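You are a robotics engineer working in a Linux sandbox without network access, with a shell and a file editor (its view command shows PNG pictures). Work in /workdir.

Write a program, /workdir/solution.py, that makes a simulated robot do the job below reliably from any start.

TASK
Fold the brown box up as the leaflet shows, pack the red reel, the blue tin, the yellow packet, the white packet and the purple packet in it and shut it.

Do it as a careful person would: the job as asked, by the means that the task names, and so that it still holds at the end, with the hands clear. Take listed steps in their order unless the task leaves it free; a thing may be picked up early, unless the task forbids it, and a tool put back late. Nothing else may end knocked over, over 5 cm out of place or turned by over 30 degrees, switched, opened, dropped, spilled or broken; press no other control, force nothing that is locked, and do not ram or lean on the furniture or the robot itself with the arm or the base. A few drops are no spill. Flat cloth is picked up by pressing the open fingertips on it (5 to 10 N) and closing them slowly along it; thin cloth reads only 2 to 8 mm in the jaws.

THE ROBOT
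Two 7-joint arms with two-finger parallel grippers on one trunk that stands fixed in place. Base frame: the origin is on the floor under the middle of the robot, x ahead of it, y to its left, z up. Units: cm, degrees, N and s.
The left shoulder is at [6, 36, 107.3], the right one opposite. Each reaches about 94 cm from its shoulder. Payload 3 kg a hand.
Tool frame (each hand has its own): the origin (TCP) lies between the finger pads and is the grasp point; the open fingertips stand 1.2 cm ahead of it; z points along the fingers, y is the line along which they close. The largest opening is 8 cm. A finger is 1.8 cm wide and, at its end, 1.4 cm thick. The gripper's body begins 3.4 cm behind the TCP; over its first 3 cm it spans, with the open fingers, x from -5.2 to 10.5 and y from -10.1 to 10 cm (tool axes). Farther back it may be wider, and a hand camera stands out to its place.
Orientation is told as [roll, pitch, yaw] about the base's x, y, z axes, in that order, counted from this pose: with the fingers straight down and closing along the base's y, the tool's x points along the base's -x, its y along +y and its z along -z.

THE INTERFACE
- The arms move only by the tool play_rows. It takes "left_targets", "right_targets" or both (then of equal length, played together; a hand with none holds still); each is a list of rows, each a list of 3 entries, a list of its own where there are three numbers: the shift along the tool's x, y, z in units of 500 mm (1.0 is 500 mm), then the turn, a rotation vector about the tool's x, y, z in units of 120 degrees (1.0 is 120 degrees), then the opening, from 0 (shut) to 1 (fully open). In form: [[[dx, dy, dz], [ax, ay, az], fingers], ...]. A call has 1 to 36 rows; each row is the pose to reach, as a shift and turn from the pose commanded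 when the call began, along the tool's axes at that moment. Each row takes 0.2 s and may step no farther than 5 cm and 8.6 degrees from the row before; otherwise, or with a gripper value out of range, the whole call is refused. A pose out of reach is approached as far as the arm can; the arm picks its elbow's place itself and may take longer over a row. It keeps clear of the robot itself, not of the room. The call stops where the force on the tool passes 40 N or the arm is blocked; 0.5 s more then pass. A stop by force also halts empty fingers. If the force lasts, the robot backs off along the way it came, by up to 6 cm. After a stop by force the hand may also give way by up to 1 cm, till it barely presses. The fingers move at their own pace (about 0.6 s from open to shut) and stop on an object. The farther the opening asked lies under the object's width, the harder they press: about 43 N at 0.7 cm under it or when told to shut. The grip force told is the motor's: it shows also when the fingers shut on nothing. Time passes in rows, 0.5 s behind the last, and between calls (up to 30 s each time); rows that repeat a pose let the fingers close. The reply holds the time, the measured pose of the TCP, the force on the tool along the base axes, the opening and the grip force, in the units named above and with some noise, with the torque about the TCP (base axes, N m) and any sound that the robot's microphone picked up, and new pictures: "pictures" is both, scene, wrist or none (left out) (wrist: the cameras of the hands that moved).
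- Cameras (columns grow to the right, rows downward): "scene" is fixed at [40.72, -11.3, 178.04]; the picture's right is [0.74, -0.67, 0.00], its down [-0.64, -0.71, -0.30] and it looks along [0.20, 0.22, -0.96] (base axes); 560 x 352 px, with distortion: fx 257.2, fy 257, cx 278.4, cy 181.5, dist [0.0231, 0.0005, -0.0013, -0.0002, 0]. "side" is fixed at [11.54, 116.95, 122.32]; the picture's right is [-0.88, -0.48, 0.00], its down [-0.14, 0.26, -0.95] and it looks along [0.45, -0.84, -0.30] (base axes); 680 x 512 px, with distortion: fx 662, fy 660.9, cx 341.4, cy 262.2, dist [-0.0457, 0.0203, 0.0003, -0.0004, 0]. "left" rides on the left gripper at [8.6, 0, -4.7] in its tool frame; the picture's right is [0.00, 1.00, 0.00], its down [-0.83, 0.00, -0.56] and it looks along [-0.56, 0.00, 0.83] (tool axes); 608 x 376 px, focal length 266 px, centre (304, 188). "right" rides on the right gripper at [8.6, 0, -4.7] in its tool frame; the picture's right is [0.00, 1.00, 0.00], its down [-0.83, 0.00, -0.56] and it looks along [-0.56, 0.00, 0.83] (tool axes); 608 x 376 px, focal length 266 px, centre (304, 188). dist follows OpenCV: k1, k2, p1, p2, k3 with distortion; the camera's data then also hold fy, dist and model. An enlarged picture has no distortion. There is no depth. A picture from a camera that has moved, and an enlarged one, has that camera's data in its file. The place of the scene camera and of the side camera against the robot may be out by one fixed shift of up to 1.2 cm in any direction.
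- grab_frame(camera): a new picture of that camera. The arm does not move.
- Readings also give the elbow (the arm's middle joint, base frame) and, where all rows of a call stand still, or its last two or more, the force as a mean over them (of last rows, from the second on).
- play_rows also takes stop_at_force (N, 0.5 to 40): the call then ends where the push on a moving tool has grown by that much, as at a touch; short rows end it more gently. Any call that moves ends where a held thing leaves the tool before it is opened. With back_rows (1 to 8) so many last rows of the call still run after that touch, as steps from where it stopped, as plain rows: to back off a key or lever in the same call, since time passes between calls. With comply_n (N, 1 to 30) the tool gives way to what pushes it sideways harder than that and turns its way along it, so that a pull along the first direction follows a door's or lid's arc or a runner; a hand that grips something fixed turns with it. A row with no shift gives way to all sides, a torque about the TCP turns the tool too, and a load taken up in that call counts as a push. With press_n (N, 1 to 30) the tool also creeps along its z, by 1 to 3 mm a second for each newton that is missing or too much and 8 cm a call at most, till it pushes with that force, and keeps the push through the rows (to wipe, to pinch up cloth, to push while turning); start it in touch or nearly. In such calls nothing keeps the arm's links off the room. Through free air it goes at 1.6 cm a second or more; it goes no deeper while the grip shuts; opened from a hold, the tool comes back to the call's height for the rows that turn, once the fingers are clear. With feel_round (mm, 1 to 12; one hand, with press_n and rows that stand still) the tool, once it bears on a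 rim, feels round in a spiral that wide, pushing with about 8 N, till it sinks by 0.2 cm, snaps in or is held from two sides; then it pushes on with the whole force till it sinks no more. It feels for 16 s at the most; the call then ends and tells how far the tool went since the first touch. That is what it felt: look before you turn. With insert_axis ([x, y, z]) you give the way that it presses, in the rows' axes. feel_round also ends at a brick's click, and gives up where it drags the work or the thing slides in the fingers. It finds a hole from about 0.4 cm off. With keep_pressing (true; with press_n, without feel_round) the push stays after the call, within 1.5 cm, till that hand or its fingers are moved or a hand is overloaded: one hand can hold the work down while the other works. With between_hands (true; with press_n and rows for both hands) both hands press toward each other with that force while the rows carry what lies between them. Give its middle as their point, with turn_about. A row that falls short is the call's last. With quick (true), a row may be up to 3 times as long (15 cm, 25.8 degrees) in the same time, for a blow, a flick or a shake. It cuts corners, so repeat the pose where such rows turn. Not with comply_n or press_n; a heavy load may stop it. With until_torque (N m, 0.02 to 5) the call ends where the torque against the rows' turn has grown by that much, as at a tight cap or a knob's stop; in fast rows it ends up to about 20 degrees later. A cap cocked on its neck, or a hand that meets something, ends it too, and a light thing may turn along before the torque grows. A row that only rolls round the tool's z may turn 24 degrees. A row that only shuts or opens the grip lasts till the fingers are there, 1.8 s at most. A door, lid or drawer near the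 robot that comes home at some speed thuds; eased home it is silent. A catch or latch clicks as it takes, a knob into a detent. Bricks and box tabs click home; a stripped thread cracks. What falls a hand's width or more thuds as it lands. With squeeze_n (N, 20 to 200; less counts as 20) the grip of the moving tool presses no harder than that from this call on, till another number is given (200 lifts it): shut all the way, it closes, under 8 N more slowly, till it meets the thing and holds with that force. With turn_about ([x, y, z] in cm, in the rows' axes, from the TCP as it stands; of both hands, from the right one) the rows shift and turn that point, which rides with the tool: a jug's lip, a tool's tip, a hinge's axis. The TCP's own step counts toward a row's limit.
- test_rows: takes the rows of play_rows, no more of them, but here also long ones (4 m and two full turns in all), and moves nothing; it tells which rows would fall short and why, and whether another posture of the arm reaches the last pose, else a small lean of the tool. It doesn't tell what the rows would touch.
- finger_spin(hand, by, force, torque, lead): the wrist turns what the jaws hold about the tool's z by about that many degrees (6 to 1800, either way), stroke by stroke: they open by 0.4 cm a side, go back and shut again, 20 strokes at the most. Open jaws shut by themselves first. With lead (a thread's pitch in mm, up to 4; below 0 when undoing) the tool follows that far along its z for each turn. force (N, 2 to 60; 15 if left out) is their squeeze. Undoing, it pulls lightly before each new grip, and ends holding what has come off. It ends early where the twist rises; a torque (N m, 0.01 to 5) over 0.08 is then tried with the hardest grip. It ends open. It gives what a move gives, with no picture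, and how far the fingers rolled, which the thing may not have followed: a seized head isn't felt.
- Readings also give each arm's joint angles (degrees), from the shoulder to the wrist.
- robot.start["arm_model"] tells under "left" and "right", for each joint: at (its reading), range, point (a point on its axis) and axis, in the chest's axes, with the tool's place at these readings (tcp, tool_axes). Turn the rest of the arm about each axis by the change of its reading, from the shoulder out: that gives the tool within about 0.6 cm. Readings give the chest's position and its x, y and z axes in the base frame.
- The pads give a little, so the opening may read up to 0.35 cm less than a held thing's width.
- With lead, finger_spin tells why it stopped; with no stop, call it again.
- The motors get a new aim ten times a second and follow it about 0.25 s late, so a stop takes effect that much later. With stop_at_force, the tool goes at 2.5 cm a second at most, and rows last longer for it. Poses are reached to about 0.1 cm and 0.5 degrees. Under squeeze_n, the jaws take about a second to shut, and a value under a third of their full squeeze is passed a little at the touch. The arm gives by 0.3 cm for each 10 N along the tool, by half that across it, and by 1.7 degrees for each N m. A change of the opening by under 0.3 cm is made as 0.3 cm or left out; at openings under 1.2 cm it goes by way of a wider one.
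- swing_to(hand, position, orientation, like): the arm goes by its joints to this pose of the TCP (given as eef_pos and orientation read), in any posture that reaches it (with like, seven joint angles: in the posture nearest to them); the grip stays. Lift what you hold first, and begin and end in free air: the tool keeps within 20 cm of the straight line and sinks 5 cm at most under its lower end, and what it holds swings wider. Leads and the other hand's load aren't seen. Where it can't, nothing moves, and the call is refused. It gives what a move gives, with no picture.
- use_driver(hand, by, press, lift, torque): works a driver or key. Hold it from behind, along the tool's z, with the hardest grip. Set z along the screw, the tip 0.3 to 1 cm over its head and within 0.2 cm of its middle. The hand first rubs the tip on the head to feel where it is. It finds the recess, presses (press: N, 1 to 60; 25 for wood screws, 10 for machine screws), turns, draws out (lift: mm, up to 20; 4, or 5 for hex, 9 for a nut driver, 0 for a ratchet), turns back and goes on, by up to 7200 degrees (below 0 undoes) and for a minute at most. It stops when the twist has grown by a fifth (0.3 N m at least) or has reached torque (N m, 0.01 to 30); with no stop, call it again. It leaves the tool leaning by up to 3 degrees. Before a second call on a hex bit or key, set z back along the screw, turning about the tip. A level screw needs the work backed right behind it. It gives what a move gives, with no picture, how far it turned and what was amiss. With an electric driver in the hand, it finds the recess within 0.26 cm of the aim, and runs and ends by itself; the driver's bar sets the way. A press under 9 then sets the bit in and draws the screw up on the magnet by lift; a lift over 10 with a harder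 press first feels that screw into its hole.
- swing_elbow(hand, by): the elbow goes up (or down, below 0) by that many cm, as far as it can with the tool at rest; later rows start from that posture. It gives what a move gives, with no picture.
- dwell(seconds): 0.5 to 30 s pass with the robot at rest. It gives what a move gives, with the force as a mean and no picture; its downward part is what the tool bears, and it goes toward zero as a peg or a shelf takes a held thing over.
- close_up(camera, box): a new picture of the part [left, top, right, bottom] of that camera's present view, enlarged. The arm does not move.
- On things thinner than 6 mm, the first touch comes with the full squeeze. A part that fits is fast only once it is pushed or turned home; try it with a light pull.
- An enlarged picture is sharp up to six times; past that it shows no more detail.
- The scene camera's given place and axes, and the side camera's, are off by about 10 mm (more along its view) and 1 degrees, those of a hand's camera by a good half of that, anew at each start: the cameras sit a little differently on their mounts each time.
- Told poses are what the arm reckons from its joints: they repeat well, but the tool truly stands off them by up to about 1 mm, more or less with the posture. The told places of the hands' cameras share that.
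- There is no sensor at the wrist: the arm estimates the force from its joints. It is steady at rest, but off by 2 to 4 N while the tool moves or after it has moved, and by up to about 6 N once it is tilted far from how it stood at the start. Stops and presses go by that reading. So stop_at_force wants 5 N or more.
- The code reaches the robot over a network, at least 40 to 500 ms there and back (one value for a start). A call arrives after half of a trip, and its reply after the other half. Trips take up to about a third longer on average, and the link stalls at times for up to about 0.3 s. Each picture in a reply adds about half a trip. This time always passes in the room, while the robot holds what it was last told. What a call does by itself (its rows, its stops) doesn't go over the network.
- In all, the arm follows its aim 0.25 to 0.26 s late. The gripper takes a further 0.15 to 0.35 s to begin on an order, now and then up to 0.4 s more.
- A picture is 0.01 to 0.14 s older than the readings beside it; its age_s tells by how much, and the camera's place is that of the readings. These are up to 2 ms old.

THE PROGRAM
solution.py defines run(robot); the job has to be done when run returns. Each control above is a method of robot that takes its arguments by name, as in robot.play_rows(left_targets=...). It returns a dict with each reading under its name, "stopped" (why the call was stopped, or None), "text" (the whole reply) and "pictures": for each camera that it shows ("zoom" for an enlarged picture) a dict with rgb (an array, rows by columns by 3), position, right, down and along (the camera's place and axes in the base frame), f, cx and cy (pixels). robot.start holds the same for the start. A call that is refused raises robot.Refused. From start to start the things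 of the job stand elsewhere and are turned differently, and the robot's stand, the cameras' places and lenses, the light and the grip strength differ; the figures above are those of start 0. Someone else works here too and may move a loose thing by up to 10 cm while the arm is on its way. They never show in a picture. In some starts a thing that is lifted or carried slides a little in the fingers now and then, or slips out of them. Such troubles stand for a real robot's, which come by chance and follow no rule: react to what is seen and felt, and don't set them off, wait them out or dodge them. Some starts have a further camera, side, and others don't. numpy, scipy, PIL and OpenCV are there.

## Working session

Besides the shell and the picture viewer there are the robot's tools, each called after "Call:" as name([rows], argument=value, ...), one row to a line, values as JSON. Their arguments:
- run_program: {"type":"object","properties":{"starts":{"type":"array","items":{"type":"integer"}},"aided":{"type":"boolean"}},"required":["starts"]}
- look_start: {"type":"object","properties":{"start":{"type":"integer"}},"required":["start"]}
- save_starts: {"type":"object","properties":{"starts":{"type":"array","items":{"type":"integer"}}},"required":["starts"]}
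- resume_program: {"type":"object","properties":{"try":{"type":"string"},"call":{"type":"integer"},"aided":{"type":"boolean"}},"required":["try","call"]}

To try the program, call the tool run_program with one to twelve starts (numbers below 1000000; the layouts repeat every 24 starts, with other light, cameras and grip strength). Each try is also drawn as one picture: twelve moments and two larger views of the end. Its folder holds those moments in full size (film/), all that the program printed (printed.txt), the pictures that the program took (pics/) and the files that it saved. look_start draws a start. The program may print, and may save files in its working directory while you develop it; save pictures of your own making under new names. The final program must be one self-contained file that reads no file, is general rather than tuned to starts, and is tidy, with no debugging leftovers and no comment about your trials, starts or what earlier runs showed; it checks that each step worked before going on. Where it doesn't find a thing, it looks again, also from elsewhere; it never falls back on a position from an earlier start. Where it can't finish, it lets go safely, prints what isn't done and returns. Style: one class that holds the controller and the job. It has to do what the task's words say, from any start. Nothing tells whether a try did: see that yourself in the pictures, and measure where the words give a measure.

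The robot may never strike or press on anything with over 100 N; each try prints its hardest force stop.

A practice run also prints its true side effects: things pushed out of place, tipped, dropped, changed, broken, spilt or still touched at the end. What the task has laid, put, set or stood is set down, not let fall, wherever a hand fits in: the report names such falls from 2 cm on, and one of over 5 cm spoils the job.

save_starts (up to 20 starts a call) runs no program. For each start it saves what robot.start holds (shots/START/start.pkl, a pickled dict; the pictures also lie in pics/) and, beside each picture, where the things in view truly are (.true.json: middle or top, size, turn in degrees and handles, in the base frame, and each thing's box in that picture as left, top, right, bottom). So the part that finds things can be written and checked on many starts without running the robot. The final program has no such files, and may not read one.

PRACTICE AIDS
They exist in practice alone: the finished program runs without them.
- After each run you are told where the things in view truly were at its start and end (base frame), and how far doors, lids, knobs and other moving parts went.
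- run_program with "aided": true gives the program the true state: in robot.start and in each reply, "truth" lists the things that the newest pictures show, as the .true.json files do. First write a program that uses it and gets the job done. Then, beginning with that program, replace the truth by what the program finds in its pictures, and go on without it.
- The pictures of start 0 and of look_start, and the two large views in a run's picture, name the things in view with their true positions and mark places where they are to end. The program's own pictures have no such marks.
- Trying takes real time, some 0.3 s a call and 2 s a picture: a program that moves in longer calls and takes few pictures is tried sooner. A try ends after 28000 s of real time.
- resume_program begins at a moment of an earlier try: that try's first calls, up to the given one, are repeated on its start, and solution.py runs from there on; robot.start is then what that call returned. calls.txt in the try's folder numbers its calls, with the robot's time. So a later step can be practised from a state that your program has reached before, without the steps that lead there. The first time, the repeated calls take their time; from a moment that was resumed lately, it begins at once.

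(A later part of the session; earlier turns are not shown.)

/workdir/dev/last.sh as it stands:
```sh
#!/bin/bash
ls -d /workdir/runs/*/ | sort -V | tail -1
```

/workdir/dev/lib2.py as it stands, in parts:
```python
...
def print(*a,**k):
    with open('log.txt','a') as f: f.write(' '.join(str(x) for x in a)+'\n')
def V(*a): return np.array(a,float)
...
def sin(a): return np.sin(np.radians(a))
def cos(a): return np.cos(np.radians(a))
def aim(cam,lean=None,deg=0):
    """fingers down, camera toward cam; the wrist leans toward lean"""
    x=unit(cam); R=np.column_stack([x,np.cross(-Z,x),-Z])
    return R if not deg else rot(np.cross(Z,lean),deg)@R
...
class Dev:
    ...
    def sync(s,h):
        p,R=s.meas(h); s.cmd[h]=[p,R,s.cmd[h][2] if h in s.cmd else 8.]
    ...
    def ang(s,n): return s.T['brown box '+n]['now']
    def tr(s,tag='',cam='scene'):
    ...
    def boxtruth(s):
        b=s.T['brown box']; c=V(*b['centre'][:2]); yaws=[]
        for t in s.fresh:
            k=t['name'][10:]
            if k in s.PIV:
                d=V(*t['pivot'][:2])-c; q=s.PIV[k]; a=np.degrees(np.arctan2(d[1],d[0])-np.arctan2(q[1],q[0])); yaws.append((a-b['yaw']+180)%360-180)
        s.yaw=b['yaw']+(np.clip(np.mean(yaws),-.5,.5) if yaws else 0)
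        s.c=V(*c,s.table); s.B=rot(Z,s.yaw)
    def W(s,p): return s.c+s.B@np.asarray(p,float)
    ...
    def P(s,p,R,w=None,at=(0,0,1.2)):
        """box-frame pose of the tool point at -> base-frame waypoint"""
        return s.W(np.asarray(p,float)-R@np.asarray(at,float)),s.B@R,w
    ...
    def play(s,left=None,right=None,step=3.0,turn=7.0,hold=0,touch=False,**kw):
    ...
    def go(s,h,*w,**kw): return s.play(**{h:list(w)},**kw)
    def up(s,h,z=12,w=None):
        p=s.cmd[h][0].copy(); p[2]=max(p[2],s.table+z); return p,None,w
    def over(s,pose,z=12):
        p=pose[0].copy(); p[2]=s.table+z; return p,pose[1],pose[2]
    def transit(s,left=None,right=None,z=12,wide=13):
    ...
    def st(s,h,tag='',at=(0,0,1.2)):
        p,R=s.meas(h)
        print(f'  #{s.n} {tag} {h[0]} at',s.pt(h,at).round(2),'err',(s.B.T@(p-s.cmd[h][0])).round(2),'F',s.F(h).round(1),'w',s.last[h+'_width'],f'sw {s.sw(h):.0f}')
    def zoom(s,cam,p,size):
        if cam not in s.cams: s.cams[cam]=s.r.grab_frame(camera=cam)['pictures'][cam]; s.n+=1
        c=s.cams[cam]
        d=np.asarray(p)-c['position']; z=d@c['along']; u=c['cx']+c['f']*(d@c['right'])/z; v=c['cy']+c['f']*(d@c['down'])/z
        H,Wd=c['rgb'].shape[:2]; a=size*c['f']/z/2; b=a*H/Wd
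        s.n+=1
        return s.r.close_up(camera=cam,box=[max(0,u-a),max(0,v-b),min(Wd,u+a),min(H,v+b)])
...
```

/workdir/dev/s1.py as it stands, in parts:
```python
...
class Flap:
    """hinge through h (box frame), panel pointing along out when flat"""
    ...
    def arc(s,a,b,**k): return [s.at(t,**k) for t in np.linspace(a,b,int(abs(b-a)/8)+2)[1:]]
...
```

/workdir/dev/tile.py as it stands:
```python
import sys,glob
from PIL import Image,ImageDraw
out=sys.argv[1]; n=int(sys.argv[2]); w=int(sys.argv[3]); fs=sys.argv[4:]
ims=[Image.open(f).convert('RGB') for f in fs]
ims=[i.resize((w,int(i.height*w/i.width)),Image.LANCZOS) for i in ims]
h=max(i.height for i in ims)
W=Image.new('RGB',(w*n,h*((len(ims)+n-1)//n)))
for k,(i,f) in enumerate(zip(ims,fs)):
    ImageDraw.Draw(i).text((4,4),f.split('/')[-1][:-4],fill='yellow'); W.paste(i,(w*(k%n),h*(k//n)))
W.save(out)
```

View /workdir/dev/t.png

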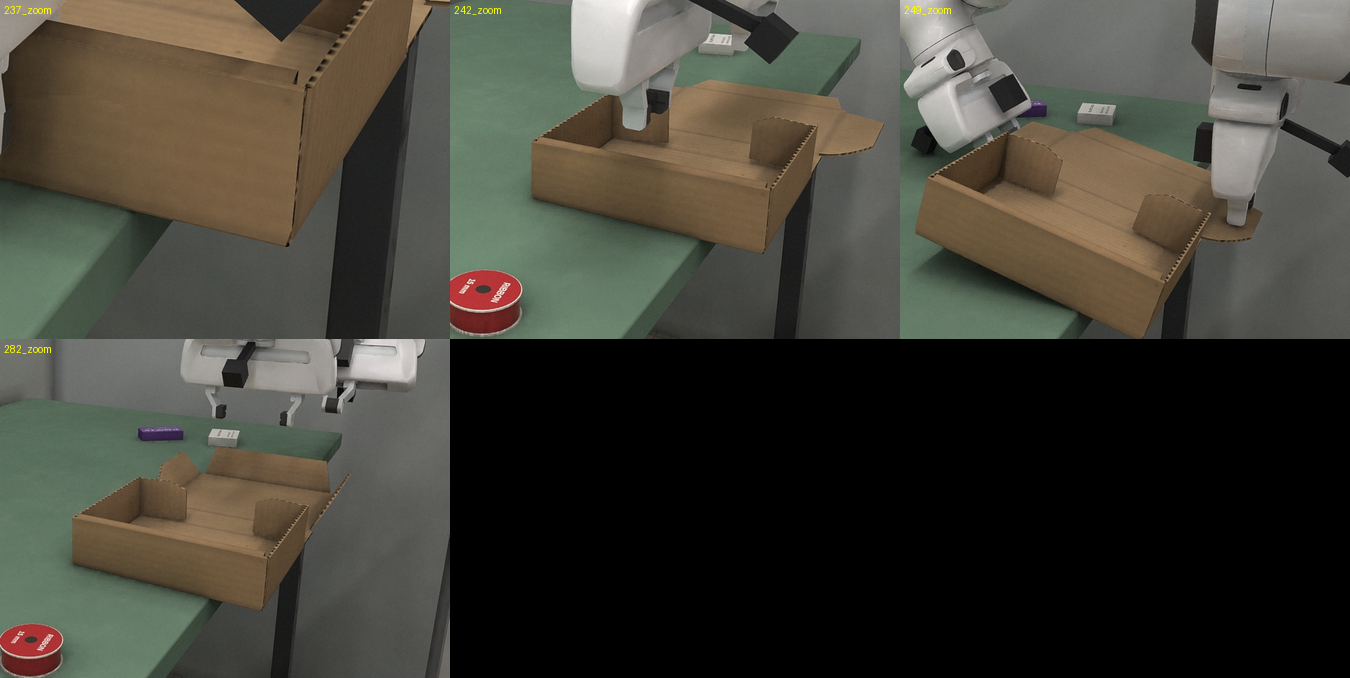

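```bash
cd /workdir
cat > dev/e16.py <<'E'
def main(d):
    R0=aim(X); push='left'
    def at(y,z,w,hold=3):
        r=d.go(push,d.P((0,y,z),R0,w),step=.25,hold=hold); d.st(push,(y,z,w)); d.tr(); return r
    d.go(push,d.P((0,-8.3,2),R0,3))
    at(-8.3,.6,3); r=at(-8.25,-.1,3); print([k for k in r if not k.startswith(('left','right'))],r['text'])
    at(-8.2,-.4,3); at(-8.3,-.4,0,6); d.r.dwell(seconds=5); d.n+=1; d.tr()
    at(-8.3,-.4,3,5); d.go(push,d.up(push)); d.sync(push); d.tr('free')
    d.go(push,d.P((0,3,9),aim(Y,Y,0),8)); d.tr('look','left'); d.zoom('left',d.W([5,-8,.3]),9)
E
cat dev/lib2.py dev/s1.py dev/s5.py dev/e16.py > solution.py; sed -n '198,202p;238,243p' runs/034_start18/calls.txt
```

```text
198 313.7 s grab_frame
199 315.7 s play_rows
200 315.8 s grab_frame
201 315.9 s close_up
202 319.8 s play_rows
238 396.9 s play_rows
239 399.1 s play_rows
240 399.2 s grab_frame
241 399.3 s close_up
```

Call:
resume_program(try="034_start18", call=200, aided=true)

```text
start 18: the program ran to its end; ended at 337 s after 19 calls; force stops 0; side effects: none; picture: runs/035_start18/film.png
truly, at the start (base frame, cm): brown box middle [62.7, -2.3, 74.1], turned 174.0 degrees; red reel middle [55.1, 31.9, 74.9], turned 101.0 degrees; brown box inside top [62.7, -2.5, 74.3], turned 174.0 degrees; blue tin middle [82.2, 17.5, 74.9], turned 138.0 degrees; yellow packet middle [85.5, 4.7, 74.9], turned -98.0 degrees; white packet middle [63.6, -46.1, 74.8], turned -78.0 degrees; purple packet middle [74.8, -43.0, 74.9], turned 38.0 degrees; brown box lid middle [60.4, -24.3, 74.1], turned to 0.0 degrees (shut 90.0, open 0.0); brown box inner wall middle [64.5, 14.8, 74.1], turned to -0.0 degrees (shut 90.0, open 0.0); brown box wall top middle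 [64.2, 11.9, 74.1], turned to -0.0 degrees (shut 90.0, open 0.0); brown box front wall middle [63.8, 9.0, 74.1], turned to -0.0 degrees (shut 90.0, open 0.0); brown box lid flap middle [59.3, -34.6, 74.1], turned to 0.0 degrees (shut 90.0, open 0.0); brown box right front ear middle [51.1, 10.2, 74.1], turned to -0.0 degrees (shut 90.0, open 0.0); brown box back wall middle [61.5, -13.6, 74.1], turned to -0.0 degrees (shut 90.0, open 0.0); brown box right lid wing middle [48.7, -23.5, 74.1], turned to 0.0 degrees (shut 90.0, open 0.0); brown box left lid wing middle [72.1, -25.9, 74.1], turned to 0.0 degrees (shut 90.0, open 0.0)
truly, at the end (base frame, cm): brown box middle [51.4, 5.2, 74.1], turned -180.0 degrees; red reel middle [55.1, 31.9, 74.9], turned 101.0 degrees; brown box inside top [51.4, 5.0, 74.3], turned -180.0 degrees; blue tin middle [82.2, 17.5, 74.9], turned 138.0 degrees; yellow packet middle [85.5, 4.7, 74.9], turned -98.0 degrees; white packet middle [63.6, -46.1, 74.8], turned -78.0 degrees; purple packet middle [74.8, -43.0, 74.9], turned 38.0 degrees; brown box wall top middle [51.4, 13.5, 79.4], turned to 90.8 degrees (shut 90.0, open 0.0); brown box front wall middle [51.4, 13.8, 76.8], turned to 89.5 degrees (shut 90.0, open 0.0); brown box inner wall middle [51.4, 13.1, 76.8], turned to 88.4 degrees (shut 90.0, open 0.0); brown box lid middle [51.5, -17.0, 74.2], turned to -1.0 degrees (shut 90.0, open 0.0); brown box back wall middle [51.4, -6.2, 74.2], turned to 0.8 degrees (shut 90.0, open 0.0); brown box lid flap middle [51.5, -27.3, 74.2], turned to 0.0 degrees (shut 90.0, open 0.0); brown box right lid wing middle [39.7, -17.3, 74.2], turned to 0.0 degrees (shut 90.0, open 0.0); brown box right side middle [41.2, 5.1, 76.8], turned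 to 89.5 degrees (shut 90.0, open 0.0); brown box left lid wing middle [63.2, -17.3, 74.2], turned to 1.3 degrees (shut 90.0, open 0.0)
truly, parts that move: brown box lid turns from 90 (shut) to 0 (open) degrees: 0 at the start, -1.7 to 0 on the way, -1 at the end; brown box inner wall turns from 90 (shut) to 0 (open) degrees: -0 at the start, -0 to 117.7 on the way, 88.4 at the end; brown box wall top turns from 90 (shut) to 0 (open) degrees: -0 at the start, -0 to 92.1 on the way, 90.8 at the end; brown box front wall turns from 90 (shut) to 0 (open) degrees: -0 at the start, -0 to 90.5 on the way, 89.5 at the end; brown box lid flap turns from 90 (shut) to 0 (open) degrees: 0 at the start, 0 to 0 on the way, 0 at the end; brown box right front ear turns from 90 (shut) to 0 (open) degrees: -0 at the start, -0 to 90.7 on the way, 89.6 at the end; brown box back wall turns from 90 (shut) to 0 (open) degrees: -0 at the start, -0 to 1.7 on the way, 0.8 at the end; brown box right lid wing turns from 90 (shut) to 0 (open) degrees: 0 at the start, 0 to 0 on the way, 0 at the end
```

```bash
cd /workdir && D=$(sh dev/last.sh); cut -c1-200 $D/log.txt | grep -v '^right_'; python3 dev/tile.py dev/t.png 3 450 $D/pics/*zoom.png
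```

```text
#1 start: [51.2, 5.5, 74.1] -180.0 0 FrWa=90 InWa=108 lSi=88 Li=-1 rFrEa=90 rSi=88 WaTo=71
  #3 ! heard: click, click
  #3 (-8.3, 0.6, 3) l at [-0.08 -8.15  1.13] err [-0.07  0.15  0.53] F [ 4.2 -1.1 14.6] w 3.02 sw 1
#4 : [51.2, 5.5, 74.1] -180.0 0 InWa=99 WaTo=81
  #5 (-8.25, -0.1, 3) l at [-0.12 -8.1   1.01] err [-0.1   0.15  1.11] F [ 7.6 -2.  28.2] w 3.02 sw 1
#6 : [51.2, 5.5, 74.1] -180.0 0 InWa=90 WaTo=89
['stopped', 'text', 't', 'chest position', 'chest axes', 'truth', 'pictures'] t: 322.1
left_eef_pos: [51.26, 13.6, 76.21]
left_orientation: [-0.1, -0.6, 0.1]
left_contact_force: [-7.6, 2.0, 28.2]
left_mean force: [-7.65, 2.07, 28.31]
left_wrist_torque: [-0.09, 0.02, 0.06]
left_width: 3.02
left_finger_force: 0.1
left_joint angles: [22.7, 28.7, 2.9, 134.3, -5.3, 16.5, 30.3]
left_elbow: [26.48, 26.99, 131.11]
left joints allow a turn about the tool's z of: [280.0, -140.0]
chest position: [-0.06, -0.01, 107.29]
chest axes: [[1.0, 0.0, 0.0006], [0.0, 1.0, 0.0001], [-0.0006, -0.0001, 1.0]]
  #7 (-8.2, -0.4, 3) l at [-0.13 -8.09  1.01] err [-0.11  0.11  1.41] F [10.  -4.6 35.1] w 3.02 sw 1
#8 : [51.2, 5.5, 74.1] -180.0 0 
  #9 (-8.3, -0.4, 0) l at [-0.31 -8.11  0.99] err [-0.29  0.19  1.39] F [ 4.7 -1.7 31. ] w 0.94 sw 1
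#10 : [51.4, 5.2, 74.3] -180.0 1 InWa=88 lSi=90 rSi=90 WaTo=92
#12 : [51.4, 5.2, 74.2] -180.0 0 
  #13 (-8.3, -0.4, 3) l at [-0.38 -8.06  1.02] err [-0.36  0.23  1.42] F [1.2 2.1 2.9] w 3.02 sw 1
#14 : [51.4, 5.2, 74.1] -180.0 0 WaTo=91
#16 free: [51.4, 5.2, 74.1] -180.0 0 
  #17 hands -1.6 apart in row 12 of 13
TROUBLE hands would meet
  #16  l at [ 0.04 -8.29 10.84] err [0. 0. 0.] F [ 1.2 -0.6  0.2] w 3.02 sw 1
  #16  r at [ 0.39 22.1   9.35] err [ 0.02 -0.01 -0.01] F [ 0.6 -0.4 -0.7] w 7.82 sw 30
#17 trouble: [51.4, 5.2, 74.1] -180.0 0 
```

```bash
cd /workdir
cat > dev/s6.py <<'E'
def back(d,push='right',hold='left'):
    f=Flap(d,(7.3,8.65,.15),Y,20.8); a=f.at(0,1.4,23.6,0); R0=aim(X)
    d.transit(**{push:d.over(a,4),hold:d.P((0,-8.32,7),R0,3)})
    d.go(hold,d.P((0,-8.32,1.8),R0,3),d.P((0,-8.25,-.1),R0,3),step=.4,hold=2); d.go(hold,d.P((0,-8.32,2),R0,3),step=.5); d.go(hold,(None,None,0),hold=4); d.st(hold)
    d.go(push,a,f.at(0,1.4,w=0),*f.arc(0,30,w=0),step=1); d.tr()
    d.go(push,*f.arc(30,103,w=0),step=1.5,hold=1); d.st(push,'up',C); d.tr(); d.zoom('side',d.W([0,5,10]),55)
    d.r.dwell(seconds=5); d.n+=1
    d.go(push,*f.arc(103,42,w=0),f.at(42,r=25,w=0),step=2); d.go(hold,(None,None,4),hold=3); d.sync(hold)
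    d.play([d.up('left')],[d.up('right',25)]); d.tr('back rests'); d.boxtruth()
def shut(d,push='right',hold='left'):
    t=-Y; RH=aim(t,t,35); rho=30; R=aim(-X,Y,rho); k=np.sign(R[:,1]@t)
    def dirn(a): return cos(a)*Y+sin(a)*Z
    def Lid(t1,lam,r,off=0):
        e=dirn(t1+lam); n=dirn(t1+lam-90); yh=cos(rho)*t+sin(rho)*Z
        p=V(0,8.65,.15)+5.3*dirn(t1)+r*e+(.15+off)*n-1.18*(yh if yh@n<0 else e)
        return d.P(p,R,8,(0,k*4,1.2))
    def H(y,z): return d.P((0,y,z),RH,5,(.9,0,1.2))
    def Hc(y,z): return d.P((0,y,z),RH,5,C)
    d.transit(**{hold:H(-8.5,7)}); d.go(hold,H(-8.5,5.0),step=.4,hold=1); d.st(hold,'hold',(.9,0,1.2))
    t0=d.ang('back wall')-8
    d.transit(**{push:Lid(t0,0,19,1)},z=24); d.go(push,Lid(t0,0,15.2,1),*[Lid(v,0,15.2) for v in np.linspace(t0,90,5)],Lid(90,10,15.2),Lid(90,20,15.2),step=1.5,hold=1); d.tr(20)
    d.go(push,Lid(90,30,14),Lid(90,42,11.5),step=1,hold=1); d.st(push); d.tr(42); d.zoom('side',d.W([0,0,9]),40)
    d.go(hold,H(-8.5,6.2),H(-13,7),step=.8)
    d.go(push,Lid(90,55,9),Lid(90,70,8.2),step=.7,hold=1); d.st(push); d.tr(70); d.zoom('side',d.W([0,0,7]),35)
    d.go(hold,Hc(-11,8.3),Hc(-7,8.3),step=.6,hold=1); d.st(hold); d.tr('flap')
    d.play(**{hold:[Hc(-7.35,7.4)],push:[Lid(90,78,8.05)]},step=.3,hold=1); d.tr(78); d.zoom('side',d.W([0,0,7]),35)
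    d.go(hold,Hc(-11,9),step=.6)
    d.go(push,Lid(90,84,8),Lid(90,90,8),Lid(90,90,8,-.6),step=.3,hold=2); d.st(push); d.tr(90)
    d.go(hold,H(-6,9),H(-6,5.1),step=.5,hold=2); d.st(hold); d.tr('home'); d.r.dwell(seconds=6); d.n+=1
    d.play([d.up('left',14)],[d.up('right',16)],step=1); d.tr('off'); d.zoom('side',d.W([0,0,7]),35)
    d.r.dwell(seconds=30); d.n+=1; d.tr('30 s')
E
cat > dev/e17.py <<'E'
def main(d):
    back(d); shut(d)
E
cat dev/lib2.py dev/s1.py dev/s6.py dev/e17.py > solution.py
```

```text
(no output)
```

Call:
resume_program(try="034_start18", call=240, aided=true)

```text
start 18: the program ran to its end; ended at 458 s after 27 calls; force stops 1, the hardest at 148 N; side effects: parcel roll is still touched; picture: runs/036_start18/film.png
truly, at the start (base frame, cm): brown box middle [62.7, -2.3, 74.1], turned 174.0 degrees; red reel middle [55.1, 31.9, 74.9], turned 101.0 degrees; brown box inside top [62.7, -2.5, 74.3], turned 174.0 degrees; blue tin middle [82.2, 17.5, 74.9], turned 138.0 degrees; yellow packet middle [85.5, 4.7, 74.9], turned -98.0 degrees; white packet middle [63.6, -46.1, 74.8], turned -78.0 degrees; purple packet middle [74.8, -43.0, 74.9], turned 38.0 degrees; brown box lid middle [60.4, -24.3, 74.1], turned to 0.0 degrees (shut 90.0, open 0.0); brown box inner wall middle [64.5, 14.8, 74.1], turned to -0.0 degrees (shut 90.0, open 0.0); brown box wall top middle [64.2, 11.9, 74.1], turned to -0.0 degrees (shut 90.0, open 0.0); brown box front wall middle [63.8, 9.0, 74.1], turned to -0.0 degrees (shut 90.0, open 0.0); brown box lid flap middle [59.3, -34.6, 74.1], turned to 0.0 degrees (shut 90.0, open 0.0); brown box right front ear middle [51.1, 10.2, 74.1], turned to -0.0 degrees (shut 90.0, open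 0.0); brown box back wall middle [61.5, -13.6, 74.1], turned to -0.0 degrees (shut 90.0, open 0.0); brown box right lid wing middle [48.7, -23.5, 74.1], turned to 0.0 degrees (shut 90.0, open 0.0); brown box left lid wing middle [72.1, -25.9, 74.1], turned to 0.0 degrees (shut 90.0, open 0.0)
truly, at the end (base frame, cm): brown box middle [51.1, 5.5, 74.1], turned 180.0 degrees; red reel middle [55.1, 31.9, 74.9], turned 101.0 degrees; brown box inside top [51.1, 5.3, 74.3], turned 180.0 degrees; blue tin middle [82.2, 17.5, 74.9], turned 138.0 degrees; yellow packet middle [85.5, 4.7, 74.9], turned -98.0 degrees; white packet middle [63.6, -46.1, 74.8], turned -78.0 degrees; purple packet middle [74.8, -43.0, 74.9], turned 38.0 degrees; brown box wall top middle [51.1, 13.9, 79.5], turned to 86.5 degrees (shut 90.0, open 0.0); brown box inner wall middle [51.1, 13.5, 76.9], turned to 92.7 degrees (shut 90.0, open 0.0); brown box front wall middle [51.2, 14.2, 76.8], turned to 89.5 degrees (shut 90.0, open 0.0); brown box lid flap middle [50.9, -23.3, 83.0], turned to 72.0 degrees (shut 90.0, open 0.0); brown box right side middle [40.9, 5.6, 76.8], turned to 89.1 degrees (shut 90.0, open 0.0); brown box left side middle [61.3, 5.4, 76.8], turned to 89.1 degrees (shut 90.0, open 0.0); brown box lid middle [50.9, -16.0, 77.7], turned to 17.6 degrees (shut 90.0, open 0.0); brown box right back ear middle [43.7, -3.1, 76.8], turned to 83.2 degrees (shut 90.0, open 0.0); brown box left back ear middle [58.3, -3.2, 76.8], turned to 83.3 degrees (shut 90.0, open 0.0)
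truly, parts that move: brown box lid turns from 90 (shut) to 0 (open) degrees: 0 at the start, -1 to 17.6 on the way, 17.6 at the end; brown box inner wall turns from 90 (shut) to 0 (open) degrees: -0 at the start, -0 to 107.8 on the way, 92.7 at the end; brown box wall top turns from 90 (shut) to 0 (open) degrees: -0 at the start, -0 to 88.6 on the way, 86.5 at the end; brown box front wall turns from 90 (shut) to 0 (open) degrees: -0 at the start, -0 to 90.5 on the way, 89.5 at the end; brown box lid flap turns from 90 (shut) to 0 (open) degrees: 0 at the start, 0 to 125.8 on the way, 72 at the end; brown box right front ear turns from 90 (shut) to 0 (open) degrees: -0 at the start, -0 to -0 on the way, -0 at the end; brown box back wall turns from 90 (shut) to 0 (open) degrees: -0 at the start, -0 to 4.3 on the way, 4.3 at the end; brown box right lid wing turns from 90 (shut) to 0 (open) degrees: 0 at the start, 0 to 110.1 on the way, 62.6 at the end
```

```bash
cd /workdir && D=$(sh dev/last.sh); cut -c1-200 $D/log.txt; python3 dev/tile.py dev/t.png 3 450 $D/pics/*zoom.png
```

```text
#1 start: [51.0, 5.4, 74.1] 179.0 0 lBaEa=83 lLiWi=58 lSi=88 LiFl=72 rBaEa=82 rLiWi=63 rSi=88
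  #3 elbow left [  6.2  14.5  19.1 136.7  -9.5  29.9  32.5] -> [-41.  34.  65. 133. -49.  42.  59.] got [-39.0, 31.2, 62.6, 133.8, -45.7, 40.1, 57.3] sw 27 in 2.1s None
  #5 ! heard: click, click
  #7  l at [ 0.07 -8.39  1.94] err [ 0.07 -0.07 -0.06] F [0.5 0.3 1. ] w 0.94 sw 29
#9 : [51.0, 5.4, 74.4] 180.0 1 FrWa=90 InWa=92 Li=12 WaTo=89
  #10 up r at [ 7.28  4.17 20.49] err [-0.02  0.05  0.03] F [0.5 1.  0.4] w 0.0 sw 29
#11 : [51.0, 5.4, 74.2] 180.0 0 BaWa=4 FrWa=90
#18 back rests: [51.0, 5.4, 74.1] 180.0 0 WaTo=86
  #20 elbow left [-64.8  66.8  71.9 138.3 -62.1  30.5 -39.5] -> [-48.  33.  65. 143.  17.  15. -95.] got [-48.4, 34.0, 65.6, 143.2, 14.7, 15.1, -93.7] sw 31 in 2.6s None
  #22 hold l at [-0.03 -8.55  5.6 ] err [-0.03 -0.05  0.6 ] F [ 3.4  1.5 20.2] w 4.94 sw 34
  #24 elbow right [-100.2   63.4   96.1  142.2  -41.1   55.4 -151.7] -> [-109.   30.  104.  145.    1.   44. -183.] got [-107.1, 33.7, 102.1, 144.9, -3.7, 44.2, -179.5] sw 34 in 1.7s None
  #25 ! stopped in row 9 (right hand): the force on the tool passed its limit at 148 N (the readings are from after the stop); the commanded pose is now the measured one
TROUBLE blocked
  #25  l at [-0.03 -7.79  6.17] err [-0.03 -0.03  0.65] F [0.9 1.8 7.3] w 4.94 sw 34
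  #25  r at [ 0.1  37.54  2.71] err [0. 0. 0.] F [0.6 0.3 2.8] w 7.92 sw 34
#26 trouble: [51.1, 5.5, 74.1] 180.0 0 Li=18
```

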